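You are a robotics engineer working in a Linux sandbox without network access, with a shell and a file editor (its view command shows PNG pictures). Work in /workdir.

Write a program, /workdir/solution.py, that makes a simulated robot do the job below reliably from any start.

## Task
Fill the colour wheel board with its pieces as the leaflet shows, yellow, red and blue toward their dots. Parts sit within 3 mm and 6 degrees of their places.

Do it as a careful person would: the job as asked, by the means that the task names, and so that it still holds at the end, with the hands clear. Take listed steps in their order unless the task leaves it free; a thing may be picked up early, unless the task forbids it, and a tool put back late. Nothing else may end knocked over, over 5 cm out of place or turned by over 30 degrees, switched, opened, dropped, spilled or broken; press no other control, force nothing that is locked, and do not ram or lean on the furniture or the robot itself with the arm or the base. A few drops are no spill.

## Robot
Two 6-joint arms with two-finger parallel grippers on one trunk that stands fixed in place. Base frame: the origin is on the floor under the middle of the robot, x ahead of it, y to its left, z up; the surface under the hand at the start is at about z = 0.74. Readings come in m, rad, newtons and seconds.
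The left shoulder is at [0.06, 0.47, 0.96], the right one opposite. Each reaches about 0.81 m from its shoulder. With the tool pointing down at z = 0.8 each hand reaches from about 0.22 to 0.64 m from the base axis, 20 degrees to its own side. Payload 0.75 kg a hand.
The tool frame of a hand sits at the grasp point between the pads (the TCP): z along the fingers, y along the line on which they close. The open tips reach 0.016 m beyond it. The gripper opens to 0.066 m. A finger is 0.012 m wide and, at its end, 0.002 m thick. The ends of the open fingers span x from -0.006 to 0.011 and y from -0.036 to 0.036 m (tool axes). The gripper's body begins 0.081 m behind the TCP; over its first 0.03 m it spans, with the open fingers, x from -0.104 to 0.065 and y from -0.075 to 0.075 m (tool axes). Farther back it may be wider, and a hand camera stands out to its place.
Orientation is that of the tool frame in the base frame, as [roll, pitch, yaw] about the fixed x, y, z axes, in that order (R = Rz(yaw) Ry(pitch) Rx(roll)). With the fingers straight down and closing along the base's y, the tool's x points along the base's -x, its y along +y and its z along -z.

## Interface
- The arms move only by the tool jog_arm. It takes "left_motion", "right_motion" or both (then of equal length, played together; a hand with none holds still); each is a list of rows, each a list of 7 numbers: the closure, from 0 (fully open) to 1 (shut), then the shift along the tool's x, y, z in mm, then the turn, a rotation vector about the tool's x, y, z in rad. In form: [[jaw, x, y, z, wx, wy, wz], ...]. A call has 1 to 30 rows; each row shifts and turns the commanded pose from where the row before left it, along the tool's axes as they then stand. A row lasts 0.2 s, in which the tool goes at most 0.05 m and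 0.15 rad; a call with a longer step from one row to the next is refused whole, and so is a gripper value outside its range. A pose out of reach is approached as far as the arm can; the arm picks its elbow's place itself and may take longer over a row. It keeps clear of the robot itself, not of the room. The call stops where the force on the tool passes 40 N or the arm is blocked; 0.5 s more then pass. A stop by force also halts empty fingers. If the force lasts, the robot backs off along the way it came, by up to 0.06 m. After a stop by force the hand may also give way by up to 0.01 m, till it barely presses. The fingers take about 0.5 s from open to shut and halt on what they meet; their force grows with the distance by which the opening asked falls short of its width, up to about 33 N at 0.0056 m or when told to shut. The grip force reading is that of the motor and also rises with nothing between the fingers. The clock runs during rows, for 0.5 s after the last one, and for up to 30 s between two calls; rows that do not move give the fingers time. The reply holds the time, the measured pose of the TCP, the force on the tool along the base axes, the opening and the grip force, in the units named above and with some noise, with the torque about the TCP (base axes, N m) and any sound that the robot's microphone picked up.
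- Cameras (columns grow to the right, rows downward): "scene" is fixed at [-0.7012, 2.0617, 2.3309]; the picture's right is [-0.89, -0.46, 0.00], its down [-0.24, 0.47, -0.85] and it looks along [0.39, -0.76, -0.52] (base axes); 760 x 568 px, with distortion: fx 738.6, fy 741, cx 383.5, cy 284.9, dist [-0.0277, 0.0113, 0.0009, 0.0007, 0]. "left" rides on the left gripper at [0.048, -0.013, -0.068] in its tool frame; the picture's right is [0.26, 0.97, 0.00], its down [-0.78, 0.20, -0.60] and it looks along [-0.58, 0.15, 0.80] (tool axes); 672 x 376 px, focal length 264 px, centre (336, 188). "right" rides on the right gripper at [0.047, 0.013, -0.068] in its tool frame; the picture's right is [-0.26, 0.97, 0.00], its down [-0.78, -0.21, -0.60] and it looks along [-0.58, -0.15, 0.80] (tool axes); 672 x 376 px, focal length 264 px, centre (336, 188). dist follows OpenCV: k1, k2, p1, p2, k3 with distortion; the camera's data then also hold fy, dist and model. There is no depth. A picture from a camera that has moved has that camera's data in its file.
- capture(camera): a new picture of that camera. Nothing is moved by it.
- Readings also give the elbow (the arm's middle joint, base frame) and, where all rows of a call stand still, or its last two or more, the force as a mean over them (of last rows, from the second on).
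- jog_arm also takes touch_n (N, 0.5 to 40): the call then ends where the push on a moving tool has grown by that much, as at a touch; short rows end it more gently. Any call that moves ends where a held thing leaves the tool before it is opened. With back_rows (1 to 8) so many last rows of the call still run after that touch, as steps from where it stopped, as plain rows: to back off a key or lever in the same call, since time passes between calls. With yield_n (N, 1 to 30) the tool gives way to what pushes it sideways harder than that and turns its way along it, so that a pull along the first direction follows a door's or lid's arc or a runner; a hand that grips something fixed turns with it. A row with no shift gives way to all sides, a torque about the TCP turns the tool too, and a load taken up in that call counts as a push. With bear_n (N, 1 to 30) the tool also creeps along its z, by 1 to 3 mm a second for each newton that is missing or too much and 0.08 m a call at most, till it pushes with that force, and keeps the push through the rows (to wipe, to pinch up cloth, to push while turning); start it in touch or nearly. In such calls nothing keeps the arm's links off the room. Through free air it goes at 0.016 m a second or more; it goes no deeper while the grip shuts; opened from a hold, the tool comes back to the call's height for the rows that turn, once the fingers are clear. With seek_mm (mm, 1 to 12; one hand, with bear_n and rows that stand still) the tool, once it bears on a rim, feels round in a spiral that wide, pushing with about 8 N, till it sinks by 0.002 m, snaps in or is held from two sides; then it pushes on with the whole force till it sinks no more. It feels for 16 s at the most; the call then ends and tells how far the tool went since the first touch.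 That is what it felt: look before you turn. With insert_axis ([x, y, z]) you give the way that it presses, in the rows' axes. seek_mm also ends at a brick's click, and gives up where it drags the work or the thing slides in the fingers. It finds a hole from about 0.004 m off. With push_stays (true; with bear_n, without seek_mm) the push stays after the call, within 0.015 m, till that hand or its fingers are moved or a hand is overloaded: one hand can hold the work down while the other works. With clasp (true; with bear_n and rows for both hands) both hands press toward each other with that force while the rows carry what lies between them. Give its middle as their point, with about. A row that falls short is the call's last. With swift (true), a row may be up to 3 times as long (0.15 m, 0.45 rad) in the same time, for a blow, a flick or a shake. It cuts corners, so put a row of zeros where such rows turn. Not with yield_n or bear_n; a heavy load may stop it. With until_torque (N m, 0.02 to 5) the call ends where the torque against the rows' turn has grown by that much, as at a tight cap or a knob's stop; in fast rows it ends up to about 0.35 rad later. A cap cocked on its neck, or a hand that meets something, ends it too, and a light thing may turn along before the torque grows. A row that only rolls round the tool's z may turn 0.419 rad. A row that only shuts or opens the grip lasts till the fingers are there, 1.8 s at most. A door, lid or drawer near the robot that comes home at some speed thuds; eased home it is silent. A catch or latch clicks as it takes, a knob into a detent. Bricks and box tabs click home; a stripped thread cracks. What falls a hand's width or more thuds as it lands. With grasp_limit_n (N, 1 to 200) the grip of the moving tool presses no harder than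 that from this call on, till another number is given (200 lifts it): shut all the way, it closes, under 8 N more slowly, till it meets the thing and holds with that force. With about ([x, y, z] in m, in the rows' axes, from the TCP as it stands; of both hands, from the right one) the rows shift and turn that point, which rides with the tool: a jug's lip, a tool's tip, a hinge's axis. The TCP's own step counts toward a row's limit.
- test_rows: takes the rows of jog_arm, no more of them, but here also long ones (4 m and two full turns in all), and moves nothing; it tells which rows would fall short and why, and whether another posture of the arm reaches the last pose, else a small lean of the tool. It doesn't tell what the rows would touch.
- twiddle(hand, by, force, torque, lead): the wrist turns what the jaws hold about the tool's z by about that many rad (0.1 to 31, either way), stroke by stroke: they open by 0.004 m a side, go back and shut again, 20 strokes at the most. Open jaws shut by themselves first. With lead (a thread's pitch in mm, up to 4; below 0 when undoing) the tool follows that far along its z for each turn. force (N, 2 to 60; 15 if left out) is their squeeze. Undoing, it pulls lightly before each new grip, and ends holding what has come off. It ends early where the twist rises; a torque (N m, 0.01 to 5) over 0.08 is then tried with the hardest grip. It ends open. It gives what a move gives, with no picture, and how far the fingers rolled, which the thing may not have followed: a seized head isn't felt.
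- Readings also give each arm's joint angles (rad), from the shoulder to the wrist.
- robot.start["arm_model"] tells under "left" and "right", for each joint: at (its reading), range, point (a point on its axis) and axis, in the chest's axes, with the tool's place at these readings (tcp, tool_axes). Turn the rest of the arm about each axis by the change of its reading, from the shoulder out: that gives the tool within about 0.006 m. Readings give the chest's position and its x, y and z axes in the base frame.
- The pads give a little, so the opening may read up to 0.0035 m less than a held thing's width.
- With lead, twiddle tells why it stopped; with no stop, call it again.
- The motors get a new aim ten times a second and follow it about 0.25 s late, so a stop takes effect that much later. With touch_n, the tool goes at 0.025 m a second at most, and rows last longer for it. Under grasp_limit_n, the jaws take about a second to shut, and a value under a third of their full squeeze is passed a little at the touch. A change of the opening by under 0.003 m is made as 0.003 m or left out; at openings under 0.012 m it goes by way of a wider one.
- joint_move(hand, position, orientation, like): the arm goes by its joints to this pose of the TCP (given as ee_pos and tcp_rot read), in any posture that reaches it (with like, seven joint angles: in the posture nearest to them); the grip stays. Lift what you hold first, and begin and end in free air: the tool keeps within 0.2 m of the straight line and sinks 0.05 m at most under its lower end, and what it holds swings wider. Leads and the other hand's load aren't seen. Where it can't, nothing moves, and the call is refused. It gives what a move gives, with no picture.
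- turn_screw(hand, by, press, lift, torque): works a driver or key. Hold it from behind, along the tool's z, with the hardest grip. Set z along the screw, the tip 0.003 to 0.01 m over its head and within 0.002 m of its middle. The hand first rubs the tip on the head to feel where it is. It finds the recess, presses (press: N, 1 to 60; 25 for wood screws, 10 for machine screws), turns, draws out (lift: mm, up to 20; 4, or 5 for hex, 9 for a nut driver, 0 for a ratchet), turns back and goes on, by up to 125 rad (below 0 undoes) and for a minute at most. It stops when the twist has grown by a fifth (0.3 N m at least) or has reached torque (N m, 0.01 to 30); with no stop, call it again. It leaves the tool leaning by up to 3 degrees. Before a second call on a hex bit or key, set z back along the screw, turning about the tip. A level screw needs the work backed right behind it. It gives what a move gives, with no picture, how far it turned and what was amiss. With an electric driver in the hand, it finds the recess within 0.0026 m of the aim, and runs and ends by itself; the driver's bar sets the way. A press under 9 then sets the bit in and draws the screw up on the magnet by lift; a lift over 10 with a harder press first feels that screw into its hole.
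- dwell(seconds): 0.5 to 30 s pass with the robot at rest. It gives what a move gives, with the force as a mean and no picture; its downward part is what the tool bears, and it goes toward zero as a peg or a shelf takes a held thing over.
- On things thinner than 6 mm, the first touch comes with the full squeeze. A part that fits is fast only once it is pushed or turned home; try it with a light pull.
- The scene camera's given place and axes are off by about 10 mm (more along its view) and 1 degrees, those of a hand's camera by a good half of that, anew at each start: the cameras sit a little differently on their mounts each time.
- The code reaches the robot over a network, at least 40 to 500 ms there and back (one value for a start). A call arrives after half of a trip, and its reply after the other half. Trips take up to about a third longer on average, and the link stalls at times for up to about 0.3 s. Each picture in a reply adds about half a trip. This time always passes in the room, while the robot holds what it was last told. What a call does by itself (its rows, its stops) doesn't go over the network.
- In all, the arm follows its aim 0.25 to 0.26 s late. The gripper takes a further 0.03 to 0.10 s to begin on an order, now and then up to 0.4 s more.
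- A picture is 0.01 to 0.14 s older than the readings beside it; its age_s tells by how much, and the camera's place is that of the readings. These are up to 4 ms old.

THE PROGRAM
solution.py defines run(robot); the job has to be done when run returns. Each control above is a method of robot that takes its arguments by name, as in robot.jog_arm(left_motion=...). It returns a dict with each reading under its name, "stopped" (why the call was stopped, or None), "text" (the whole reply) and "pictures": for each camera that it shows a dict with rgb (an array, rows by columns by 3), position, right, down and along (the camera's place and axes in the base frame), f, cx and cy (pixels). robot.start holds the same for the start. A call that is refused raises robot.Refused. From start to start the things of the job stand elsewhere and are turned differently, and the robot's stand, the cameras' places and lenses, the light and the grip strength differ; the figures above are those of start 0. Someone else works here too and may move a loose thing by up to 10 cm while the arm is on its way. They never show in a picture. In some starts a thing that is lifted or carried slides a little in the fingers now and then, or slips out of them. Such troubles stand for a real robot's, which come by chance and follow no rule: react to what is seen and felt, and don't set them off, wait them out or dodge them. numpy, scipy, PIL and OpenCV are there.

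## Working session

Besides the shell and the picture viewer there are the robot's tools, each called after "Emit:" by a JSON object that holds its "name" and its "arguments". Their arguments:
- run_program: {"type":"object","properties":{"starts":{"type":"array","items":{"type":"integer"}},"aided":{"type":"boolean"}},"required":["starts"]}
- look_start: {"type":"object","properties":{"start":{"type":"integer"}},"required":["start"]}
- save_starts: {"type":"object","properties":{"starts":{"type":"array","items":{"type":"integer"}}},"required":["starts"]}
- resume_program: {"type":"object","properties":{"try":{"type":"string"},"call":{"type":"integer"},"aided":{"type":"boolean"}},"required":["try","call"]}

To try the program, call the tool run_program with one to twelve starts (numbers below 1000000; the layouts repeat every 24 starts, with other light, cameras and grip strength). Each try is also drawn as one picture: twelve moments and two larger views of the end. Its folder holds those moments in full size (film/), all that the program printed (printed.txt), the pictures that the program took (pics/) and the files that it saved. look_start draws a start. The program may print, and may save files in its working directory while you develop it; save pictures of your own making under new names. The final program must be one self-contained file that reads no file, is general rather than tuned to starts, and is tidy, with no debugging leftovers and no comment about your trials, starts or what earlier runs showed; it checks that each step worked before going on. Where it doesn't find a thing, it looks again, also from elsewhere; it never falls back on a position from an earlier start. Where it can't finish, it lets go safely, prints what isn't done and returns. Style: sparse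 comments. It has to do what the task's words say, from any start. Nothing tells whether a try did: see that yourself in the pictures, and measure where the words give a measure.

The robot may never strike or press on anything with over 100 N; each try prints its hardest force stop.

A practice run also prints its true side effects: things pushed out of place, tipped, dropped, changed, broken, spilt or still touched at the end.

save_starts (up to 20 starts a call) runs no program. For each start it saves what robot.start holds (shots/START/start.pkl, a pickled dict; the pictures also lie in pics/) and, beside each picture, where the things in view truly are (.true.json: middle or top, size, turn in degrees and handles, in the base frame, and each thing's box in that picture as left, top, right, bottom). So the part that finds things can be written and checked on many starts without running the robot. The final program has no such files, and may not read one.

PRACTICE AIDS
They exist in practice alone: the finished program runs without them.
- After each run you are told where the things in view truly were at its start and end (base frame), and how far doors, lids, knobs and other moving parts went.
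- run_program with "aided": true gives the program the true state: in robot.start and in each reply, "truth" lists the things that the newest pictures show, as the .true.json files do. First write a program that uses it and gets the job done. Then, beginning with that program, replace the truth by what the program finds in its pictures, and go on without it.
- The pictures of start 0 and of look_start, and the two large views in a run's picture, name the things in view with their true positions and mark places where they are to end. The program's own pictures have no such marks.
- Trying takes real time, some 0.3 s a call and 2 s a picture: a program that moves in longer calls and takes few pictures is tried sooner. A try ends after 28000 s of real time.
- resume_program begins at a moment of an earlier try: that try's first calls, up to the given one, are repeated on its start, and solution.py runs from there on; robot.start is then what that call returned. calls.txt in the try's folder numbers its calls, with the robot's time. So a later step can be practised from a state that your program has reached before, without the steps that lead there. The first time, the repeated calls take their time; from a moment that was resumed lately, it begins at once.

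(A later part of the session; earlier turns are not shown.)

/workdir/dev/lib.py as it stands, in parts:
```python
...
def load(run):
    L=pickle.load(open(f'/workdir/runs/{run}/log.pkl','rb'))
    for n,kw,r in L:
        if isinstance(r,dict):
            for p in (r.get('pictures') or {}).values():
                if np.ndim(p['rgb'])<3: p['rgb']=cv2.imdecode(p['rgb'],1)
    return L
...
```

Emit:
{"name": "run_program", "arguments": {"starts": [60,64,65,67,68,69,71], "aided": true}}

```text
start 60: the program ran to its end; ended at 1203 s after 672 calls; force stops 1, the hardest at 40 N; side effects: none; picture: runs/019_start60/film.png
truly, at the start (base frame, m): yellow segment middle [0.696, 0.373, 0.752], turned -93.0 degrees; amber segment middle [0.35, 0.295, 0.753], turned -106.0 degrees; orange segment middle [0.421, 0.232, 0.752], turned -109.0 degrees; vermilion segment middle [0.449, -0.383, 0.753], turned -72.0 degrees; red segment middle [0.369, -0.301, 0.752], turned 88.0 degrees; magenta segment middle [0.353, -0.056, 0.753], turned -82.0 degrees; violet segment middle [0.481, -0.466, 0.752], turned -2.0 degrees; indigo segment middle [0.354, 0.494, 0.753], turned 98.0 degrees; blue segment middle [0.428, -0.108, 0.752], turned -2.0 degrees; turquoise segment middle [0.368, 0.398, 0.753], turned -92.0 degrees; green segment middle [0.679, -0.419, 0.752], turned 52.0 degrees; lime segment middle [0.439, 0.445, 0.753], turned -10.0 degrees; yellow kite middle [0.433, 0.322, 0.752], turned 1.0 degrees; red kite middle [0.526, 0.404, 0.752], turned -103.0 degrees; blue kite middle [0.57, 0.252, 0.752], turned -139.0 degrees; orange triangle middle [0.531, -0.307, 0.752], turned 2.0 degrees
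truly, at the end (base frame, m): yellow segment middle [0.588, 0.049, 0.768], turned -90.0 degrees; amber segment middle [0.575, 0.004, 0.769], turned -120.0 degrees; orange segment middle [0.527, -0.027, 0.777], turned -158.0 degrees; vermilion segment middle [0.495, -0.043, 0.769], turned -180.0 degrees; red segment middle [0.449, -0.031, 0.768], turned 150.0 degrees; blue segment middle [0.448, 0.131, 0.768], turned 30.0 degrees; turquoise segment middle [0.495, 0.143, 0.769], turned 0.0 degrees; green segment middle [0.541, 0.131, 0.768], turned -30.0 degrees; lime segment middle [0.576, 0.096, 0.769], turned -60.0 degrees; yellow kite middle [0.532, 0.049, 0.768], turned -90.0 degrees; red kite middle [0.477, 0.02, 0.768], turned 150.0 degrees; blue kite middle [0.476, 0.081, 0.768], turned 31.0 degrees; orange triangle middle [0.523, 0.003, 0.768], turned -150.0 degrees; violet triangle middle [0.44, 0.05, 0.768], turned 90.0 degrees; green triangle middle [0.52, 0.097, 0.768], turned -30.0 degrees; back batten middle [0.44, 0.551, 0.744], turned -90.0 degrees
Blue kite: it has slipped out of the fingers.
Green segment: the left arm was stopped (test).
Violet segment: the right arm was stopped (test).
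Orange segment: it has slipped out of the fingers.
Orange segment: it is not where it was.
Orange segment: no free way for the right arm.
Orange segment: no free way for the right arm.
Orange segment: it is not where it was.
Orange segment: it is not where it was.
Orange segment: it is not where it was.
Orange segment: it is not where it was.
Lime segment: the left arm was stopped (test).
STOP 591 stopped in row 3 (right hand): the force on the tool passed its limit at 40 N (the readings are from after the stop); the commanded pose is now the measured one
Vermilion segment: the right arm was stopped in row 3 (right hand): the force on the tool passed its limit at 40 N (the readings are from after the stop); the commanded pose is now the measured one.
Vermilion segment: it does not lie as it did.
Not in their places: orange segment
calls 673 sim 1203.3 real 2002 cpu 136 MB 554

start 64: the program ran to its end; ended at 1525 s after 705 calls; force stops 0; side effects: wheel kite blue on the floor; picture: runs/019_start64/film.png
truly, at the start (base frame, m): yellow segment middle [0.589, 0.383, 0.752], turned -155.0 degrees; amber segment middle [0.344, 0.261, 0.753], turned -15.0 degrees; orange segment middle [0.362, 0.163, 0.752], turned 136.0 degrees; vermilion segment middle [0.463, -0.304, 0.753], turned -74.0 degrees; red segment middle [0.431, -0.41, 0.752], turned 30.0 degrees; magenta segment middle [0.364, -0.19, 0.753], turned -174.0 degrees; violet segment middle [0.646, -0.321, 0.752], turned 49.0 degrees; indigo segment middle [0.391, 0.494, 0.753], turned 112.0 degrees; blue segment middle [0.36, -0.302, 0.752], turned 88.0 degrees; turquoise segment middle [0.513, 0.49, 0.753], turned 2.0 degrees; green segment middle [0.572, -0.082, 0.752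], turned 177.0 degrees; lime segment middle [0.439, 0.264, 0.753], turned -18.0 degrees; yellow kite middle [0.583, 0.245, 0.752], turned 7.0 degrees; red kite middle [0.391, 0.349, 0.752], turned -62.0 degrees; blue kite middle [0.339, 0.047, 0.752], turned -166.0 degrees; orange triangle middle [0.391, -0.068, 0.752], turned 8.0 degrees
truly, at the end (base frame, m): yellow segment middle [0.632, 0.083, 0.76], turned -80.0 degrees; amber segment middle [0.561, 0.017, 0.773], turned -82.0 degrees; orange segment middle [0.541, -0.031, 0.768], turned -150.0 degrees; vermilion segment middle [0.495, -0.043, 0.769], turned -180.0 degrees; red segment middle [0.449, -0.031, 0.768], turned 150.0 degrees; magenta segment middle [0.415, 0.003, 0.769], turned 120.0 degrees; violet segment middle [0.402, 0.05, 0.768], turned 90.0 degrees; indigo segment middle [0.415, 0.097, 0.769], turned 60.0 degrees; blue segment middle [0.448, 0.13, 0.768], turned 30.0 degrees; green segment middle [0.542, 0.131, 0.768], turned -30.0 degrees; lime segment middle [0.575, 0.096, 0.769], turned -60.0 degrees; yellow kite middle [0.531, 0.05, 0.768], turned -89.0 degrees; red kite middle [0.478, 0.018, 0.768], turned 150.0 degrees; blue kite middle [0.61, -0.199, 0.012], turned -67.0 degrees; orange triangle middle [0.523, 0.003, 0.768], turned -150.0 degrees; violet triangle middle [0.44, 0.05, 0.768], turned 90.0 degrees
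Blue kite: the left arm was stopped (test).
Blue kite: it was not found.
Blue kite: it was not found.
Blue kite: it was not found.
Red kite: it has slipped out of the fingers.
Yellow segment: it has slipped out of the fingers.
Yellow segment: no grasp is in reach.
Yellow segment: no grasp is in reach.
Yellow segment: no grasp is in reach.
Yellow segment: no grasp is in reach.
Yellow segment: no grasp is in reach.
Yellow segment: it does not lie as it did.
Yellow segment: no grasp is in reach.
Turquoise segment: the left arm was stopped (test).
Vermilion segment: it has slipped out of the fingers.
Amber segment: it has slipped out of the fingers.
Amber segment: no grasp is in reach.
Amber segment: no grasp is in reach.
Amber segment: no grasp is in reach.
Amber segment: no grasp is in reach.
Amber segment: no grasp is in reach.
Amber segment: no grasp is in reach.
Amber segment: no grasp is in reach.
Not in their places: blue kite, yellow segment, amber segment
calls 706 sim 1525.1 real 2576 cpu 410 MB 713

start 65: the program ran to its end; ended at 1170 s after 646 calls; force stops 1, the hardest at 40 N; side effects: none; picture: runs/019_start65/film.png
truly, at the start (base frame, m): yellow segment middle [0.372, 0.272, 0.752], turned -62.0 degrees; amber segment middle [0.285, 0.294, 0.753], turned 47.0 degrees; orange segment middle [0.379, 0.461, 0.752], turned 155.0 degrees; vermilion segment middle [0.286, -0.13, 0.753], turned 94.0 degrees; red segment middle [0.558, -0.385, 0.752], turned 92.0 degrees; magenta segment middle [0.336, -0.016, 0.753], turned 16.0 degrees; violet segment middle [0.332, -0.285, 0.752], turned -178.0 degrees; indigo segment middle [0.283, 0.129, 0.753], turned -97.0 degrees; blue segment middle [0.36, -0.132, 0.752], turned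 79.0 degrees; turquoise segment middle [0.299, 0.49, 0.753], turned -113.0 degrees; green segment middle [0.312, -0.368, 0.752], turned -55.0 degrees; lime segment middle [0.507, 0.398, 0.753], turned -170.0 degrees; yellow kite middle [0.41, 0.37, 0.752], turned -61.0 degrees; red kite middle [0.556, 0.489, 0.752], turned -153.0 degrees; blue kite middle [0.519, 0.275, 0.752], turned -125.0 degrees; orange triangle middle [0.458, -0.275, 0.752], turned -14.0 degrees
truly, at the end (base frame, m): yellow segment middle [0.539, 0.1, 0.768], turned -90.0 degrees; amber segment middle [0.525, 0.053, 0.769], turned -120.0 degrees; orange segment middle [0.491, 0.019, 0.768], turned -150.0 degrees; vermilion segment middle [0.445, 0.007, 0.769], turned 179.0 degrees; red segment middle [0.399, 0.019, 0.768], turned 151.0 degrees; magenta segment middle [0.365, 0.053, 0.769], turned 120.0 degrees; violet segment middle [0.352, 0.1, 0.768], turned 90.0 degrees; indigo segment middle [0.365, 0.146, 0.769], turned 60.0 degrees; blue segment middle [0.399, 0.181, 0.768], turned 30.0 degrees; turquoise segment middle [0.445, 0.193, 0.769], turned 0.0 degrees; green segment middle [0.491, 0.18, 0.768], turned -30.0 degrees; lime segment middle [0.526, 0.146, 0.769], turned -60.0 degrees; yellow kite middle [0.482, 0.1, 0.768], turned -90.0 degrees; red kite middle [0.428, 0.069, 0.768], turned 151.0 degrees; blue kite middle [0.427, 0.131, 0.768], turned 30.0 degrees; orange triangle middle [0.471, 0.053, 0.768], turned -150.0 degrees
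Violet triangle: it has slipped out of the fingers.
Yellow kite: the left arm was stopped (test).
Orange segment: it has slipped out of the fingers.
Magenta segment: it has slipped out of the fingers.
Amber segment: it has slipped out of the fingers.
STOP 589 stopped in row 3 (left hand): the force on the tool passed its limit at 40 N (the readings are from after the stop); the commanded pose is now the measured one
Amber segment: the left arm was stopped in row 3 (left hand): the force on the tool passed its limit at 40 N (the readings are from after the stop); the commanded pose is now the measured one.
All 18 pieces lie in their places.
calls 647 sim 1169.5 real 1847 cpu 100 MB 599

start 67: the program ran to its end; ended at 1294 s after 668 calls; force stops 0; side effects: none; picture: runs/019_start67/film.png
truly, at the start (base frame, m): yellow segment middle [0.596, 0.24, 0.752], turned 158.0 degrees; amber segment middle [0.347, 0.409, 0.753], turned 86.0 degrees; orange segment middle [0.401, 0.279, 0.752], turned -21.0 degrees; vermilion segment middle [0.353, -0.094, 0.753], turned 58.0 degrees; red segment middle [0.583, -0.244, 0.752], turned -96.0 degrees; magenta segment middle [0.466, -0.223, 0.753], turned -31.0 degrees; violet segment middle [0.442, -0.296, 0.752], turned -77.0 degrees; indigo segment middle [0.356, 0.15, 0.753], turned -46.0 degrees; blue segment middle [0.459, -0.122, 0.752], turned 165.0 degrees; turquoise segment middle [0.362, 0.49, 0.753], turned 90.0 degrees; green segment middle [0.388, -0.437, 0.752], turned 37.0 degrees; lime segment middle [0.607, 0.323, 0.753], turned -78.0 degrees; yellow kite middle [0.496, 0.239, 0.752], turned 148.0 degrees; red kite middle [0.51, 0.423, 0.752], turned -148.0 degrees; blue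 kite middle [0.335, 0.035, 0.752], turned 157.0 degrees; orange triangle middle [0.633, -0.385, 0.752], turned 166.0 degrees
truly, at the end (base frame, m): yellow segment middle [0.588, 0.05, 0.768], turned -90.0 degrees; amber segment middle [0.575, 0.003, 0.769], turned -120.0 degrees; orange segment middle [0.542, -0.03, 0.768], turned -150.0 degrees; vermilion segment middle [0.495, -0.043, 0.769], turned 180.0 degrees; red segment middle [0.449, -0.031, 0.768], turned 150.0 degrees; magenta segment middle [0.415, 0.003, 0.769], turned 120.0 degrees; violet segment middle [0.402, 0.05, 0.768], turned 90.0 degrees; indigo segment middle [0.414, 0.096, 0.769], turned 60.0 degrees; blue segment middle [0.448, 0.131, 0.768], turned 30.0 degrees; turquoise segment middle [0.495, 0.143, 0.769], turned -1.0 degrees; green segment middle [0.542, 0.131, 0.768], turned -30.0 degrees; lime segment middle [0.575, 0.096, 0.769], turned -60.0 degrees; yellow kite middle [0.531, 0.049, 0.768], turned -90.0 degrees; red kite middle [0.478, 0.018, 0.768], turned 150.0 degrees; blue kite middle [0.476, 0.081, 0.768], turned 31.0 degrees; orange triangle middle [0.522, 0.003, 0.768], turned -150.0 degrees
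Orange triangle: it has slipped out of the fingers.
Red kite: it has slipped out of the fingers.
Blue segment: it has slipped out of the fingers.
Red segment: it has slipped out of the fingers.
Yellow segment: the left arm was stopped (test).
Orange segment: it does not lie as it should in its pocket.
Turquoise segment: the left arm was stopped (test).
All 18 pieces lie in their places.
calls 669 sim 1293.9 real 2047 cpu 111 MB 326

start 68: the program ran to its end; ended at 1213 s after 685 calls; force stops 0; side effects: none; picture: runs/019_start68/film.png
truly, at the start (base frame, m): yellow segment middle [0.494, 0.322, 0.752], turned 114.0 degrees; amber segment middle [0.314, 0.209, 0.753], turned 99.0 degrees; orange segment middle [0.416, 0.15, 0.752], turned -58.0 degrees; vermilion segment middle [0.372, -0.394, 0.753], turned -36.0 degrees; red segment middle [0.551, -0.157, 0.752], turned -104.0 degrees; magenta segment middle [0.374, -0.257, 0.753], turned 69.0 degrees; violet segment middle [0.29, -0.453, 0.752], turned -13.0 degrees; indigo segment middle [0.314, 0.343, 0.753], turned -139.0 degrees; blue segment middle [0.309, -0.091, 0.752], turned 162.0 degrees; turquoise segment middle [0.408, 0.248, 0.753], turned -164.0 degrees; green segment middle [0.457, -0.34, 0.752], turned 87.0 degrees; lime segment middle [0.303, 0.13, 0.753], turned 73.0 degrees; yellow kite middle [0.625, 0.287, 0.752], turned 72.0 degrees; red kite middle [0.41, 0.43, 0.752], turned -105.0 degrees; blue kite middle [0.524, 0.18, 0.752], turned -25.0 degrees; orange triangle middle [0.471, -0.441, 0.752], turned -49.0 degrees
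truly, at the end (base frame, m): yellow segment middle [0.538, 0.0, 0.768], turned -90.0 degrees; amber segment middle [0.526, -0.046, 0.769], turned -120.0 degrees; orange segment middle [0.492, -0.08, 0.768], turned -150.0 degrees; vermilion segment middle [0.445, -0.093, 0.769], turned 180.0 degrees; red segment middle [0.398, -0.08, 0.768], turned 150.0 degrees; magenta segment middle [0.364, -0.046, 0.769], turned 120.0 degrees; violet segment middle [0.352, 0.0, 0.768], turned 90.0 degrees; indigo segment middle [0.364, 0.046, 0.769], turned 60.0 degrees; blue segment middle [0.398, 0.081, 0.768], turned 30.0 degrees; green segment middle [0.492, 0.08, 0.768], turned -30.0 degrees; lime segment middle [0.526, 0.046, 0.769], turned -60.0 degrees; yellow kite middle [0.481, 0.001, 0.768], turned -90.0 degrees; red kite middle [0.429, -0.03, 0.768], turned 150.0 degrees; blue kite middle [0.426, 0.032, 0.768], turned 31.0 degrees; orange triangle middle [0.473, -0.046, 0.768], turned -150.0 degrees; violet triangle middle [0.391, 0.0, 0.768], turned 90.0 degrees
Green triangle: it has slipped out of the fingers.
Red kite: it has slipped out of the fingers.
Red segment: it has slipped out of the fingers.
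Lime segment: it has slipped out of the fingers.
Indigo segment: it has slipped out of the fingers.
Amber segment: it has slipped out of the fingers.
All 18 pieces lie in their places.
calls 686 sim 1213.2 real 1912 cpu 118 MB 377

start 69: the program ran to its end; ended at 1093 s after 635 calls; force stops 0; side effects: none; picture: runs/019_start69/film.png
truly, at the start (base frame, m): yellow segment middle [0.458, 0.403, 0.752], turned 42.0 degrees; amber segment middle [0.65, 0.124, 0.753], turned 177.0 degrees; orange segment middle [0.569, 0.287, 0.752], turned 121.0 degrees; vermilion segment middle [0.354, -0.411, 0.753], turned -43.0 degrees; red segment middle [0.46, -0.216, 0.752], turned 81.0 degrees; magenta segment middle [0.403, -0.054, 0.753], turned 132.0 degrees; violet segment middle [0.46, -0.493, 0.752], turned 102.0 degrees; indigo segment middle [0.47, 0.227, 0.753], turned -69.0 degrees; blue segment middle [0.635, -0.141, 0.752], turned -160.0 degrees; turquoise segment middle [0.394, 0.301, 0.753], turned 133.0 degrees; green segment middle [0.409, -0.323, 0.752], turned 84.0 degrees; lime segment middle [0.417, 0.069, 0.753], turned -99.0 degrees; yellow kite middle [0.662, 0.292, 0.752], turned -99.0 degrees; red kite middle [0.609, 0.431, 0.752], turned 103.0 degrees; blue kite middle [0.565, 0.187, 0.752], turned 26.0 degrees; orange triangle middle [0.53, -0.411, 0.752], turned 104.0 degrees
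truly, at the end (base frame, m): yellow segment middle [0.638, 0.0, 0.768], turned -90.0 degrees; amber segment middle [0.626, -0.046, 0.769], turned -120.0 degrees; orange segment middle [0.592, -0.08, 0.768], turned -150.0 degrees; vermilion segment middle [0.545, -0.093, 0.769], turned -180.0 degrees; red segment middle [0.498, -0.081, 0.768], turned 150.0 degrees; magenta segment middle [0.465, -0.047, 0.769], turned 120.0 degrees; violet segment middle [0.452, 0.0, 0.768], turned 90.0 degrees; indigo segment middle [0.464, 0.046, 0.769], turned 60.0 degrees; blue segment middle [0.498, 0.08, 0.768], turned 30.0 degrees; turquoise segment middle [0.545, 0.093, 0.769], turned 0.0 degrees; green segment middle [0.592, 0.08, 0.768], turned -30.0 degrees; lime segment middle [0.626, 0.046, 0.769], turned -60.0 degrees; yellow kite middle [0.582, 0.0, 0.768], turned -90.0 degrees; red kite middle [0.527, -0.032, 0.768], turned 150.0 degrees; blue kite middle [0.526, 0.031, 0.768], turned 29.0 degrees; orange triangle middle [0.573, -0.047, 0.768], turned -150.0 degrees
Violet triangle: the right arm was stopped (test).
Red kite: the left arm was stopped (test).
Turquoise segment: the left arm was stopped (test).
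Vermilion segment: it has slipped out of the fingers.
All 18 pieces lie in their places.
calls 636 sim 1093.2 real 1859 cpu 118 MB 359

start 71: the program ran to its end; ended at 1287 s after 741 calls; force stops 0; side effects: wheel kite blue on the floor; picture: runs/019_start71/film.png
truly, at the start (base frame, m): yellow segment middle [0.361, 0.023, 0.752], turned -38.0 degrees; amber segment middle [0.36, 0.098, 0.753], turned 98.0 degrees; orange segment middle [0.304, 0.324, 0.752], turned 85.0 degrees; vermilion segment middle [0.526, -0.373, 0.753], turned 171.0 degrees; red segment middle [0.288, -0.214, 0.752], turned 101.0 degrees; magenta segment middle [0.395, -0.373, 0.753], turned 83.0 degrees; violet segment middle [0.333, -0.557, 0.752], turned -174.0 degrees; indigo segment middle [0.699, 0.196, 0.753], turned 34.0 degrees; blue segment middle [0.287, -0.297, 0.752], turned -177.0 degrees; turquoise segment middle [0.41, 0.196, 0.753], turned -5.0 degrees; green segment middle [0.383, -0.24, 0.752], turned -161.0 degrees; lime segment middle [0.302, 0.249, 0.753], turned 130.0 degrees; yellow kite middle [0.5, 0.172, 0.752], turned 50.0 degrees; red kite middle [0.493, 0.303, 0.752], turned 3.0 degrees; blue kite middle [0.29, -0.084, 0.752], turned -65.0 degrees; orange triangle middle [0.519, -0.505, 0.752], turned 123.0 degrees
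truly, at the end (base frame, m): yellow segment middle [0.539, -0.1, 0.768], turned -90.0 degrees; amber segment middle [0.525, -0.146, 0.769], turned -120.0 degrees; orange segment middle [0.491, -0.181, 0.768], turned -150.0 degrees; vermilion segment middle [0.445, -0.193, 0.769], turned -180.0 degrees; red segment middle [0.398, -0.18, 0.768], turned 150.0 degrees; magenta segment middle [0.365, -0.147, 0.769], turned 120.0 degrees; violet segment middle [0.352, -0.1, 0.768], turned 90.0 degrees; indigo segment middle [0.364, -0.053, 0.769], turned 60.0 degrees; blue segment middle [0.399, -0.019, 0.768], turned 30.0 degrees; turquoise segment middle [0.445, -0.007, 0.769], turned 0.0 degrees; green segment middle [0.492, -0.02, 0.768], turned -30.0 degrees; lime segment middle [0.525, -0.053, 0.769], turned -60.0 degrees; yellow kite middle [0.482, -0.1, 0.768], turned -90.0 degrees; red kite middle [0.427, -0.132, 0.768], turned 150.0 degrees; orange triangle middle [0.472, -0.147, 0.768], turned -150.0 degrees; violet triangle middle [0.39, -0.1, 0.768], turned 90.0 degrees
Blue kite: the right arm was stopped (test).
Blue kite: it was not found.
Blue kite: it was not found.
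Blue kite: it was not found.
Red kite: the right arm was stopped (test).
Yellow kite: it has slipped out of the fingers.
Red segment: the right arm was stopped (test).
Violet segment: the right arm was stopped (test).
Turquoise segment: the left arm was stopped (test).
Not in their places: blue kite
calls 742 sim 1286.8 real 2066 cpu 178 MB 348
```

```bash
cd /workdir && cat > dev/fl.py <<'E'
import sys,pickle,re,numpy as np
for run in sys.argv[1:]:
    L=pickle.load(open(f'runs/{run}/log.pkl','rb'))
    for l in open(f'runs/{run}/notes.txt'):
        w=l.split()
        if w[1]=='FAULT':
            k=int(w[0]); name=' '.join(re.findall(r"'(\w+)'",l)); n,kw,r=L[k+1]; hand=list(kw)[0].split('_')[0]
            t=None
            for j in range(k+1,min(k+12,len(L))):
                t=next((t for t in (L[j][2].get('truth') or []) if t['name']==name),None) if isinstance(L[j][2],dict) else None
                if t and j>k+3: break
            print(run[-2:],k,name,hand[0],w[-3:],np.round(L[k][2][hand+'_ee_pos'],2),np.round(r[hand+'_ee_pos'],2),t and (t['centre'],t['tilt']))
E
python dev/fl.py 019_start{60,64,65,67,68,69,71}; grep -h FAULT2 runs/019_*/notes.txt | cut -d' ' -f3 | sort | uniq -c
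```

```text
     38 NoneTraceback (most recent call last):
  File "/workdir/dev/fl.py", line 12, in <module>
    print(run[-2:],k,name,hand[0],w[-3:],np.round(L[k][2][hand+'_ee_pos'],2),np.round(r[hand+'_ee_pos'],2),t and (t['centre'],t['tilt']))
                                                  ~~~~~~~^^^^^^^^^^^^^^^^
KeyError: 'left_ee_pos'
```

```bash
cd /workdir && sed -i "s/np.round(L\[k\]\[2\]\[hand+'_ee_pos'\],2)/np.round(next(x[2][hand+'_ee_pos'] for x in L[k::-1] if hand+'_ee_pos' in x[2]),2)/" dev/fl.py && python dev/fl.py 019_start{60,64,65,67,68,69,71} | sed "s/'//g"
```

```text
60 150 blue kite l [7, 28, False] [0.57 0.25 0.83] [0.47 0.07 0.84] ([0.54, 0.214, 0.752], 0)
60 342 green segment l [1, 8, True] [ 0.34 -0.14  0.78] [ 0.34 -0.14  0.81] ([0.357, -0.131, 0.752], 0)
60 379 violet segment r [2, 7, True] [ 0.48 -0.47  0.77] [ 0.48 -0.47  0.83] ([0.48, -0.467, 0.752], 0)
60 422 orange segment l [1, 6, False] [ 0.52 -0.04  0.84] [ 0.53 -0.04  0.81] ([0.534, -0.017, 0.772], 98)
60 467 lime segment l [3, 6, True] [0.57 0.09 0.84] [0.56 0.09 0.8 ] ([0.564, 0.089, 0.776], 2)
64 156 blue kite l [14, 29, True] [0.34 0.05 0.83] [0.39 0.03 0.83] ([0.61, -0.199, 0.012], 0)
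64 278 red kite l [1, 7, False] [0.4  0.34 0.78] [0.39 0.34 0.84] ([0.392, 0.351, 0.752], 0)
64 404 yellow segment l [10, 14, False] [0.58 0.38 0.82] [0.59 0.04 0.83] ([0.632, 0.083, 0.76], 67)
64 550 turquoise segment l [4, 7, True] [0.52 0.49 0.77] [0.52 0.49 0.84] ([0.511, 0.488, 0.753], 0)
64 624 vermilion segment r [9, 17, False] [ 0.46 -0.31  0.84] [ 0.5  -0.05  0.84] ([0.535, -0.124, 0.753], 0)
64 662 amber segment l [1, 6, False] [ 0.57 -0.01  0.83] [ 0.57 -0.01  0.81] ([0.561, 0.017, 0.773], 116)
65 85 violet triangle r [3, 7, False] [ 0.51 -0.19  0.77] [ 0.51 -0.19  0.84] None
65 204 yellow kite l [2, 7, True] [0.41 0.36 0.77] [0.41 0.36 0.83] ([0.412, 0.369, 0.752], 0)
65 380 orange segment l [11, 17, False] [0.38 0.46 0.83] [0.49 0.01 0.84] ([0.512, 0.111, 0.777], 0)
65 491 magenta segment l [1, 6, False] [0.36 0.05 0.83] [0.36 0.05 0.8 ] ([0.365, 0.051, 0.773], 9)
65 554 amber segment l [3, 7, False] [0.52 0.04 0.84] [0.52 0.04 0.81] ([0.514, 0.061, 0.777], 3)
67 102 orange triangle r [1, 7, False] [ 0.63 -0.38  0.77] [ 0.63 -0.38  0.83] ([0.633, -0.386, 0.752], 0)
67 159 red kite l [1, 7, False] [0.51 0.43 0.77] [0.51 0.43 0.83] ([0.505, 0.424, 0.752], 0)
67 232 blue segment r [4, 7, False] [ 0.46 -0.13  0.77] [ 0.46 -0.13  0.84] ([0.457, -0.122, 0.752], 0)
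67 279 red segment r [2, 18, False] [ 0.58 -0.25  0.83] [ 0.46 -0.18  0.84] ([0.563, -0.229, 0.752], 0)
67 312 yellow segment l [1, 17, True] [0.59 0.24 0.83] [0.56 0.2  0.83] ([0.593, 0.228, 0.752], 0)
67 517 turquoise segment l [2, 6, True] [0.49 0.15 0.83] [0.49 0.14 0.8 ] ([0.497, 0.148, 0.773], 20)
68 46 green triangle r [1, 7, False] [ 0.47 -0.22  0.77] [ 0.47 -0.22  0.83] None
68 184 red kite l [2, 7, False] [0.41 0.43 0.77] [0.41 0.43 0.84] ([0.407, 0.43, 0.752], 0)
68 304 red segment r [1, 7, False] [ 0.55 -0.16  0.77] [ 0.55 -0.16  0.83] ([0.551, -0.157, 0.752], 0)
68 460 lime segment l [4, 7, False] [0.3  0.13 0.77] [0.3  0.13 0.84] ([0.295, 0.134, 0.753], 0)
68 525 indigo segment l [5, 24, False] [0.32 0.34 0.83] [0.36 0.05 0.83] ([0.349, 0.281, 0.753], 0)
68 608 amber segment l [5, 30, False] [0.32 0.21 0.84] [0.3  0.06 0.78] ([0.318, 0.175, 0.753], 0)
69 88 violet triangle r [1, 29, True] [ 0.63 -0.38  0.83] [ 0.58 -0.36  0.83] None
69 166 red kite l [1, 7, True] [0.61 0.43 0.76] [0.61 0.43 0.81] ([0.54, 0.397, 0.752], 0)
69 460 turquoise segment l [1, 21, True] [0.39 0.3  0.84] [0.43 0.27 0.84] ([0.403, 0.294, 0.753], 0)
69 536 vermilion segment r [7, 16, False] [ 0.36 -0.41  0.83] [ 0.48 -0.32  0.83] ([0.396, -0.4, 0.753], 0)
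71 122 blue kite r [4, 16, True] [ 0.29 -0.09  0.83] [ 0.34 -0.08  0.83] ([-0.214, -0.307, 0.011], 133)
71 262 red kite r [2, 6, True] [ 0.43 -0.13  0.84] [ 0.43 -0.13  0.81] ([0.427, -0.129, 0.768], 0)
71 296 yellow kite l [1, 7, False] [0.51 0.17 0.77] [0.5  0.18 0.84] ([0.5, 0.172, 0.752], 0)
71 383 red segment r [1, 6, True] [ 0.4  -0.18  0.84] [ 0.4  -0.18  0.81] ([0.407, -0.167, 0.777], 7)
71 457 violet segment r [2, 6, True] [ 0.35 -0.1   0.84] [ 0.35 -0.1   0.81] ([0.35, -0.094, 0.775], 15)
71 564 turquoise segment l [1, 7, True] [0.41 0.21 0.77] [0.41 0.21 0.82] ([0.407, 0.197, 0.753], 0)
```

```bash
cd /workdir && cat > dev/sl.py <<'E'
import sys,re,numpy as np,glob
for f in sorted(glob.glob('runs/01[3789]_*/notes.txt')+glob.glob('runs/02*_*/notes.txt')):
    n=0; out=[]; first=True; touched=False
    for l in open(f):
        w=l.split()
        if w[1]=='plan': first=True; touched=False
        if w[1] in('entry','FAULT'): touched=True
        if w[1]=='held':
            m=re.findall(r'\[([^\]]*)\]',l)
            if not m: continue
            v=np.array([float(x) for x in m[0].split()]); n+=1
            if not first and not touched and (np.linalg.norm(v[:3])>1.8 or np.linalg.norm(v[3:])>2.5): out.append(f'{w[0]}:{w[2][:4]}:{v.round(0).astype(int).tolist()}'.replace(' ',''))
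            first=False
    print(f[5:-10],n,' '.join(out)[:200])
E
python dev/sl.py
```

```text
013_start0 87 99:0.46:[-1,-2,0,0,0,-2]
013_start14 115 258:0.60:[1,1,2,1,-4,2] 434:0.61:[0,-2,0,0,0,-1] 477:0.35:[-1,-3,-4,0,-1,3] 505:0.49:[-1,-3,-4,-2,2,0] 510:0.71:[0,3,2,3,0,0] 526:0.38:[-3,-7,-10,3,0,6] 661:0.58:[1,0,4,0,-1,0] 779:0.73:[0,-1,0,0,0,4]
013_start18 83 61:0.37:[0,-2,-1,0,0,0] 192:0.59:[0,0,-3,-20,31,2] 334:0.73:[0,0,-1,-1,0,3] 363:0.82:[0,0,4,0,0,1] 517:0.57:[0,0,1,8,5,3]
013_start21 126 241:0.74:[0,0,0,-1,-2,0] 451:0.41:[0,-2,-2,0,0,0] 505:0.85:[0,0,2,-2,-1,-1] 695:0.69:[0,0,4,4,-6,1]
013_start5 75 109:0.81:[0,1,1,2,-1,1] 381:0.62:[1,1,1,4,-2,-2] 446:0.37:[2,0,1,0,0,-1] 492:0.48:[1,0,-2,2,-10,-2]
013_start6 110 392:0.32:[0,-1,2,0,0,-1] 694:0.75:[-1,1,0,1,1,-2]
017_start1 51 
017_start14 50 
017_start18 50 63:0.60:[0,2,0,0,0,0]
017_start21 46 
017_start22 61 
017_start23 51 
017_start3 51 
017_start7 47 
018_start50 64 
018_start52 60 
018_start56 60 
018_start57 68 
018_start58 62 
018_start59 62 
018_start61 62 
018_start63 60 101:0.48:[1,2,1,0,0,0]
019_start60 66 
019_start64 58 
019_start65 67 
019_start67 69 628:0.79:[-1,0,0,0,0,4]
019_start68 68 
019_start69 69 
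019_start71 70 
```

```bash
cd /workdir && awk '$1>=422 && $1<=462' runs/019_start60/notes.txt | grep -v FAULT2 | cut -c1-140; echo; awk '$1>=575 && $1<=600' runs/019_start60/notes.txt | cut -c1-140; echo; awk '$1>=556 && $1<=592' runs/019_start65/notes.txt | cut -c1-140; cat dev/s1.py
```

```text
422 held 0.80/52 0.801 [-0.1 -0.1  0.1  0.1 -0.1  0.1] 11.5
422 board 0.84/208 141.3 [ 0.4 -0.2 -0.1  0.   0.1  0. ]
422 FAULT ('orange', 'segment') 1 6 False
424 SETBACK ('orange', 'segment') it has slipped out of the fingers
430 search 0.36/88 0.3622 24.61897 [532.4 -18.2 777.4] 70.74
432 search 0.50/96 0.4995 22.633745 [535.1 -14.8 777.6] 42.14
432 plan ('orange', 'segment') right [  4.6  18.  190. ] True
434 pick 0.19/97 1 True 0.1579 0.1063 [ 0.4 -1.2  1.8  4.  -2.8  5.9]
434 SETBACK ('orange', 'segment') it is not where it was
436 search 0.38/113 0.3757 22.278824 [534.5 -19.4 783.2] 40.07
438 search 0.48/97 0.4834 22.968693 [534.8 -16.2 779.9] 46.45
438 plan ('orange', 'segment') right [  5.7  18.  150. ] True
438 SETBACK ('orange', 'segment') no free way for the right arm
438 plan ('orange', 'segment') right [  5.  18. 150.] True
438 SETBACK ('orange', 'segment') no free way for the right arm
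438 plan ('orange', 'segment') right [  4.8 -18.  350. ] True
440 pick 0.17/118 1 True 0.1419 6.593 [ -0.1   0.8  -1.9  18.8 -12.3   4.3]
440 SETBACK ('orange', 'segment') it is not where it was
442 search 0.42/96 0.4193 22.68233 [541.1 -14.6 777.9] 63.92
442 plan ('orange', 'segment') right [  5.7 -18.   20. ] True
444 pick 0.29/98 1 True 0.2758 -0.9791 [-3.2 -2.   3.5 -0.3  2.9 -3.4]
444 SETBACK ('orange', 'segment') it is not where it was
447 search 0.27/89 0.2686 20.746975 [524.1 -15.8 786.7] 73.46
449 search 0.51/102 0.5146 22.847431 [535.3 -10.8 772.2] 49.41
449 plan ('orange', 'segment') right [  6.  25. 210.] True
451 pick 0.15/113 1 True 0.1345 0.1227 [-0.5 -1.  -1.8 -8.2 24.9  6.1]
451 SETBACK ('orange', 'segment') it is not where it was
453 search 0.37/90 0.3677 25.445467 [533.4 -18.  774.9] 69.27
455 search 0.50/97 0.4971 22.70691 [534.9 -13.6 776.7] 43.6
455 plan ('orange', 'segment') right [  5. -18.  10.] True
457 pick 0.19/96 1 True 0.1702 1.348 [ 0.9  0.1 -1.3 -8.1  9.8 -2.8]
457 SETBACK ('orange', 'segment') it is not where it was
457 plan ('lime', 'segment') left [  1.6  18.  150. ] False
460 pick 0.89/97 1 True 0.8939 -1.007 [-0.2 -0.2 -0.   0.7  0.1 -0.3]

576 pick 0.78/112 1 True 0.7837 -0.7862 [ 0.5  0.5 -2.1  0.1  0.2 -0.4]
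581 held 0.81/83 0.8118 [-0.9  1.  -0.2  0.3  0.3  0. ] 11.5
583 held 0.82/86 0.8205 [ 0.1 -0.2 -0.2  0.1  0.1  0. ] 11.5
583 board 0.66/418 75.23 [-0.2  0.2  1.7  0.1  0.1  0. ]
585 held 0.65/83 0.6461 [-0.2  0.2  0.3  0.1  0.1  0.7] 11.5
585 board 0.63/317 68.87 [ 0.9  0.  -1.3 -0.  -0.3 -0.1]
588 above [-6.2 -0.6  7.6] [ 10.7   0.7 -10.7  -0. ] []
589 entry [-6.2  0.2  7.7] [ 10.9   0.8 -10.8  -0. ] []
590 entry [-5.3  1.7  6.9] [  9.9   1.1 -10.6  -0. ] []
592 SETBACK ('vermilion', 'segment') the right arm was stopped in row 3 (right hand): the force on the tool passed its limit at 40 N (the re
595 held 0.74/44 0.7406 [ -4.3   5.9   5.3  38.1  30.8 -14.3] 11.2
596 down [ 3.  -1.  -2.  -0.  -0.2 -0.2]
598 plan ('vermilion', 'segment') right [  1.2  18.  340. ] False

556 SETBACK ('amber', 'segment') it has slipped out of the fingers
563 search 0.76/53 0.7623 41.623653 [507.5  61.7 777.2] 2.059
563 plan ('amber', 'segment') left [  1.3 -18.   20. ] False
565 pick 0.36/110 1 True 0.3571 -2.446 [ 2.6 -0.4 -1.   0.5  0.1 -0.5]
572 held 0.54/93 0.5418 [-2.6 -1.1 -1.2 -0.1  0.2  0.7] 11.6
574 held 0.56/93 0.5562 [ 0.2  0.  -0.3 -0.  -0.   0. ] 11.6
574 board 0.63/197 88.07 [ 0.8 -0.1 -0.6  0.  -0.1  0.1]
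576 held 0.45/94 0.4507 [-0.3 -0.1 -0.2 -0.1  0.3  0.5] 11.6
576 board 0.55/202 78.1 [ 0.1 -0.3 -0.4  0.  -0.  -0.1]
580 above [-7.7  0.2  7.1] [ 10.1  -0.8 -10.2   0.3] []
581 entry [-6.8  0.3  6.1] [ 9.  -0.6 -9.8  0. ] []
582 entry [-6.7 -0.3  5.7] [ 8.5 -0.8 -9.6 -0. ] []
583 entry [-7.6 -0.4  5. ] [ 7.9 -0.9 -9.9 -0.1] []
584 slid [-2.2 -1.6  3.7] [ 6.1 -1.4 -8.3  0.1] []
585 slid [ 0.5 -1.8  3.7] [ 5.9 -1.4 -7.5  0.2] []
586 level [ 1.9 -2.5  6.8] [ 6.7  0.   0.4 -0.2] [1.003, 0.858, 0.249, 1.002]
587 press [ 1.4 -2.7  6.3] [ 6.2 -0.2  0.3  0. ] []
588 press [ 1.  -2.7  6.3] [ 6.2 -0.3  0.5  0. ] []
590 SETBACK ('amber', 'segment') the left arm was stopped in row 3 (left hand): the force on the tool passed its limit at 40 N (the readings
import sys; sys.path.insert(0,'dev')
from lib import *
L=load(sys.argv[1]); sc=float(sys.argv[2]); ks=list(map(int,sys.argv[3:]))
ims=[cv2.resize(list(L[k][2]['pictures'].values())[0]['rgb'][:(376 if sc<1.5 else 270),:,::-1],None,fx=sc,fy=sc,interpolation=cv2.INTER_CUBIC) for k in ks]
n=max(1,int(2/sc))
while len(ims)%n: ims.append(ims[0]*0)
cv2.imwrite('v/s.png',np.vstack([np.hstack(ims[i:i+n]) for i in range(0,len(ims),n)]))
```

```bash
cd /workdir && python dev/s1.py 019_start60 1 434 451 583 585 && cp v/s.png v/b.png && python dev/s1.py 019_start65 1 565 576; python - <<'E'
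import pickle,numpy as np
for run,ks,h in(('019_start60',range(586,593),'right'),('019_start65',range(579,591),'left')):
    L=pickle.load(open(f'/workdir/runs/{run}/log.pkl','rb'))
    for k in ks: print(k,L[k][0],L[k][2].get(h+'_contact_force'),L[k][2].get(h+'_ee_pos'))
E
```

```text
586 jog_arm [-6.1, -4.1, 9.2] [0.4948, -0.0554, 0.7945]
587 jog_arm [-20.9, -19.0, 7.4] [0.4956, -0.0554, 0.7943]
588 jog_arm [-6.8, -5.4, 7.1] [0.4968, -0.0557, 0.7944]
589 jog_arm [-20.7, -18.6, 12.7] [0.4975, -0.0557, 0.7945]
590 jog_arm [-16.1, -14.3, 17.1] [0.4989, -0.0549, 0.7935]
591 jog_arm [-13.9, -14.2, 1.9] [0.4987, -0.0549, 0.7937]
592 joint_move [-6.9, -6.9, -2.0] [0.4983, -0.0548, 0.7938]
579 jog_arm [0.6, 0.1, 3.1] [0.5251, 0.0414, 0.8015]
580 jog_arm [3.7, -4.0, 2.5] [0.5261, 0.0411, 0.8016]
581 jog_arm [-6.5, 6.7, 4.5] [0.5255, 0.0414, 0.8005]
582 jog_arm [-3.7, 1.8, 6.3] [0.5253, 0.0411, 0.8]
583 jog_arm [-0.1, 0.2, 11.0] [0.5258, 0.0406, 0.7994]
584 jog_arm [3.2, -0.8, 7.5] [0.5219, 0.0423, 0.7975]
585 jog_arm [12.8, -9.1, 9.5] [0.52, 0.0434, 0.7972]
586 jog_arm [-12.2, 16.1, 13.3] [0.5231, 0.042, 0.7975]
587 jog_arm [-10.5, 13.4, 18.5] [0.5234, 0.0418, 0.797]
588 jog_arm [-10.2, 13.4, 24.7] [0.5239, 0.0417, 0.7969]
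589 jog_arm [6.5, -7.5, 4.1] [0.5245, 0.0418, 0.7972]
590 joint_move [5.0, -5.4, 1.0] [0.5245, 0.0417, 0.7977]
```

View /workdir/v/b.png

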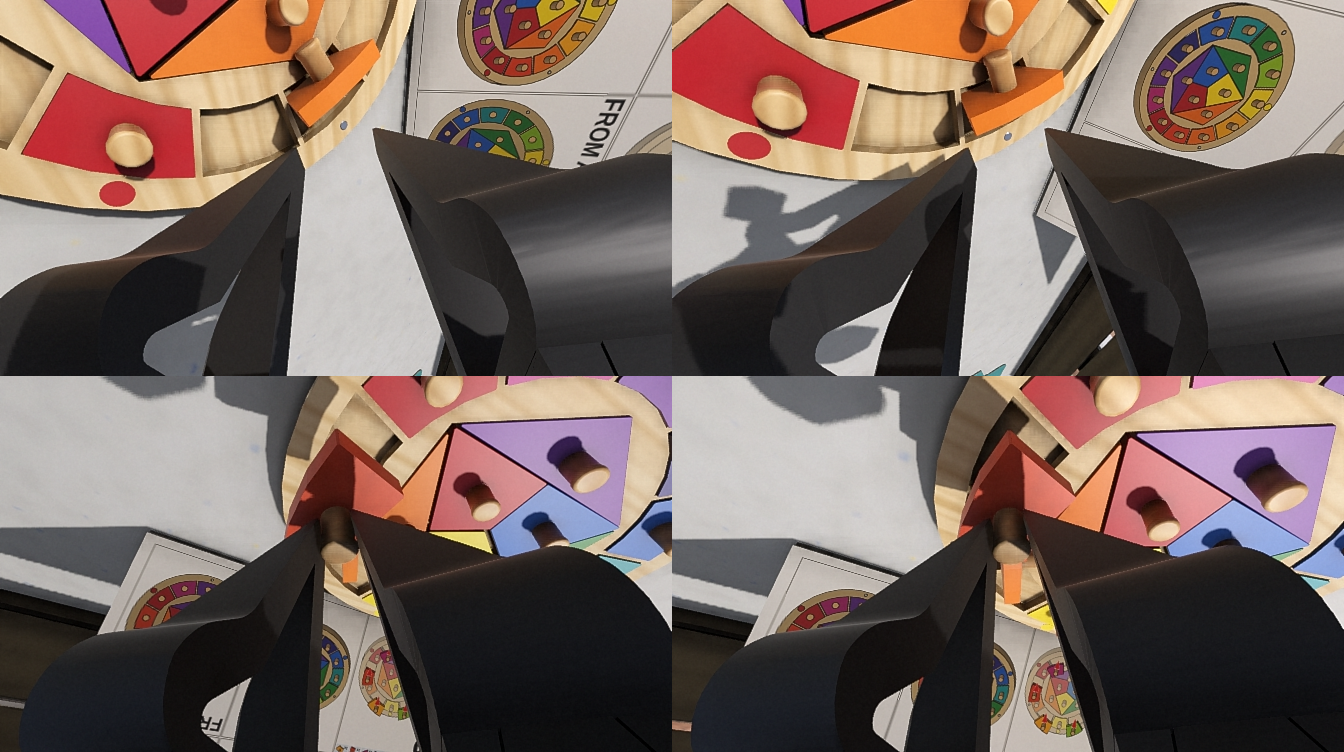

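View /workdir/v/s.png

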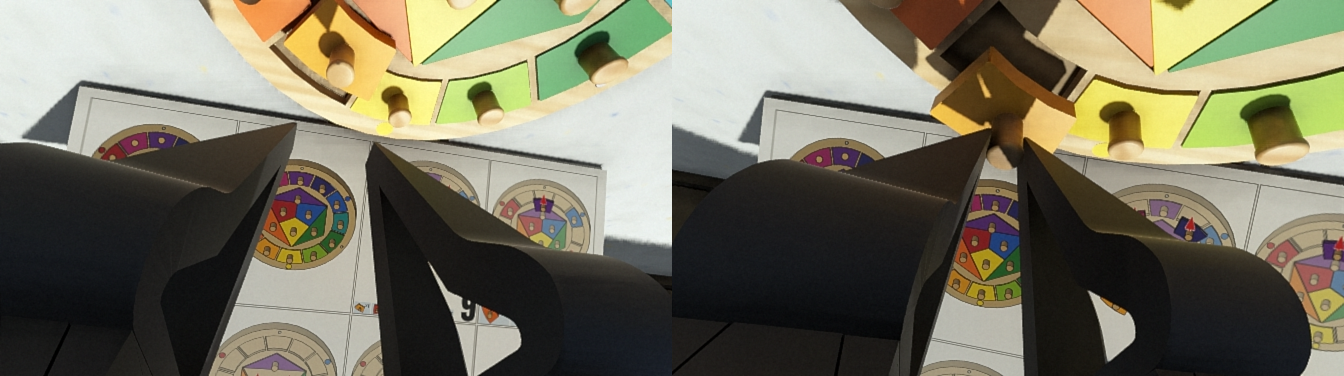

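```bash
cd /workdir && cat > dev/en.py <<'E'
import sys,re,numpy as np,glob
from collections import Counter
C=Counter()
for f in sorted(glob.glob('runs/01[789]_*/notes.txt')+glob.glob('runs/02*_*/notes.txt')):
    seq=[]
    for l in list(open(f))+['0 end']:
        w=l.split()
        if w[1] in('above','entry','slid','level','press') and not (w[1]=='above' and seq):
            v=re.findall(r'\[([^\]]*)\]',l); v0=[float(x) for x in v[0].split()]; v1=[float(x) for x in v[1].split()]
            seq.append((w[1],v0[2] if w[1] in('above','entry') else v0[0] if w[1]=='slid' else v1[0],w[0]))
        elif seq and w[1] not in('rest',):
            ok=w[1]=='board'
            e=[s[1] for s in seq if s[0]=='entry']; p=[s[1] for s in seq if s[0] in('level','press')]
            C[ok]+=1; C['e',len(e)]+=1; C['p',len(p)-1]+=1
            if not ok or len(e)>1 and e[1]>5.2 or len(p)>1 and p[1]>4.3: print(f[5:-10],seq[0][2],w[1],' '.join(f'{a[0]}{b}' for a,b,_ in seq))
            seq=[]
print(sorted(C.items(),key=str))
E
python dev/en.py; cat dev/p3.py | head -30
```

```text
017_start14 215 board a7.2 e-1.2 s-1.1 s3.9 l14.0 p12.1 p5.4 p4.4 p3.1
017_start18 464 end a10.0 e2.9 s0.2
017_start21 248 board a7.8 e1.8 s1.0 l5.4 p4.4 p1.6 p-0.9
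017_start21 358 board a10.0 e7.0 e2.4 s1.5 l4.0 p4.7 p4.9 p4.8 p4.4
017_start23 140 board a9.2 e-0.0 s-1.9 s-0.1 l5.7 p5.5 p3.0 p-3.2
017_start7 430 end a7.8 e2.4 s-0.1
018_start50 57 board a7.7 e6.8 e2.5 s1.0 l5.1 p4.7 p4.1 p-0.9
018_start52 390 board a14.0 e5.8 e3.5 s2.1 l6.6 p6.0 p5.6 p2.0 p-1.1
018_start57 525 board a11.5 e3.0 s-1.0 s3.2 l4.8 p4.6 p4.3 p1.5 p-2.0
018_start59 249 held a12.2 e6.9 e3.3 s-1.5 s6.3
018_start63 273 board a11.5 e2.7 s-0.4 l5.8 p5.9 p1.4 p-0.1
019_start60 510 board a8.2 e6.3 e5.5 e1.5 s-0.2 l0.6
019_start60 588 SETBACK a7.6 e7.7 e6.9
019_start65 580 SETBACK a7.1 e6.1 e5.7 e5.0 s-2.2 s0.5 l6.7 p6.2 p6.2
019_start67 345 board a7.3 e9.1 e6.2 e2.3 s1.8 l2.3 p2.1 p0.8
019_start67 437 board a10.3 e1.9 s-0.1 l5.2 p5.1 p4.7 p0.3
019_start68 239 held a9.4 e7.6 e6.2 e2.8 s0.9 l5.1 p4.8 p4.5 p4.4 p3.9
019_start68 442 board a8.4 e4.6 e2.6 s0.7 l5.5 p5.3 p4.9 p0.2
019_start71 583 held a10.0 e9.2 e6.2 e5.3
[(('e', 1), 213), (('e', 2), 138), (('e', 3), 33), (('p', -1), 5), (('p', 0), 125), (('p', 1), 93), (('p', 2), 65), (('p', 3), 36), (('p', 4), 60), (False, 7), (True, 377)]
from fake import *
import lib
last={}
def note(tag,fit=None,*a): last[tag]=a
lib.note=note
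B=pickle.load(open('dev/g1.pkl','rb'))
CEN={'segment':-1.1,'kite':5.85,'triangle':5.75}
def why(j,n,pose):
    relief=j.relief(n);pocket=j.board.pose@seat(n)
    a=np.array([grasp_costs(arm,pocket,relief) for arm in j.arms]);b=np.array([strain(arm,pocket@ENTRY[n[1]]@GRASPS,relief) for arm in j.arms])
    p=np.array([grasp_costs(arm,pose,relief) for arm in j.arms])
    return f' [{n} {(pose-j.board.pose)[:2,3]} pick {p.min():.0f} seat {a.min():.0f} entry {b.min():.0f} both {np.maximum(a,b).min():.0f}] '
for n in map(int,sys.argv[1:]):
    f=Fake(n);j=Job(f);j.board=Thing('board',flat(lift(B[n][:2,3],BOARD_Z),0));j.leaflet=Leaflet(flat(j.board.pose[:3,3]+(.135,-.015,-BOARD_H),0),.04)
    for p in glob.glob(f'shots/{n}/pics/*.true.json'):
        for t in json.load(open(p))['things']:
            nm=tuple(t['name'].split())
            if nm in ORDER: j.loose[nm]=Thing(nm[1],flat(lift(t['centre'][:2],PIECE_Z),(t['yaw']+90)*DEG)@shift(-CEN[nm[1]]*MM,0,0))
    j.ground=cv2.convexHull(np.float32(np.vstack([apply(p.pose,lift(OUTLINE[p.kind])) for p in j.loose.values()]+[apply(j.board.pose,BOARD_HULL)])[:,:2]))
    o=[];t=time.time();k=len(j.loose);worst=0
    for nm in ORDER:
        if nm in j.loose:
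            pose=j.loose[nm].pose
            try:
                for m in range(5):
                    a,g,goal=j.plan(nm,m==0);w=last['plan'][2];worst=max(worst,abs(w[1]))
                    if goal is None: break
                    j.loose[nm].pose=goal
                o.append(str(m)+(f'({w[0]:.0f},{w[1]:.0f})' if w[0]>16 else ''))
            except Setback as e: o.append(why(j,nm,pose))
```

```bash
cd /workdir && cat > dev/fz.py <<'E'
import sys,re,numpy as np,glob,pickle
F=[]
for f in sorted(glob.glob('runs/01[89]_*/notes.txt')):
    L=pickle.load(open(f[:-9]+'log.pkl','rb'))
    for l in open(f):
        w=l.split()
        if w[1] in('entry','slid','level','press','rest','down'):
            n,kw,r=L[int(w[0])]
            if n!='jog_arm': continue
            h=list(kw)[0].split('_')[0]; F.append((r[h+'_contact_force'][2],np.linalg.norm(r[h+'_contact_force']),w[1],f[9:-10],w[0]))
for tag in('entry','slid','level','press','rest','down'):
    a=np.array([x[:2] for x in F if x[2]==tag]); print(tag,len(a),np.percentile(a[:,0],[50,90,99,100]).round(1),np.percentile(a[:,1],[50,90,99,100]).round(1))
print(sorted(F)[-12:])
E
python dev/fz.py | sed 's/np.float64//g' | cut -c1-900
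```

```text
entry 422 [ 3.5  5.4  8.9 17.1] [ 8.5 18.9 25.2 30.6]
slid 299 [4.  6.2 9.  9.5] [10.2 20.8 28.1 30.1]
level 268 [-2.1  4.7  7.5 13.3] [20.8 25.  29.5 33.1]
press 390 [ 3.4  9.3 15.4 24.7] [15.7 22.7 27.5 33.5]
rest 88 [-0.6  1.6  2.2  2.3] [10.1 16.9 22.1 23.4]
down 64 [ 6.8  9.  11.3 12.3] [ 8.  13.3 19.6 19.7]
[(12.7, (17.501142819827507), 'press', 'start52', '450'), (12.7, (30.589867603505578), 'entry', 'start60', '589'), (13.1, (18.17168126508937), 'press', 'start67', '442'), (13.3, (24.18553286574435), 'level', 'start65', '586'), (13.7, (25.93260495977988), 'press', 'start69', '448'), (14.1, (23.808191867506444), 'press', 'start71', '108'), (15.3, (25.90347467039895), 'press', 'start69', '449'), (16.1, (19.028925350633966), 'press', 'start52', '451'), (17.1, (27.497454427637482), 'entry', 'start60', '590'), (17.9, (33.538336273583994), 'press', 'start67', '443'), (18.5, (25.14080348755783), 'press', 'start65', '587'), (24.7, (29.89464835049912), 'press', 'start65', '588')]
```

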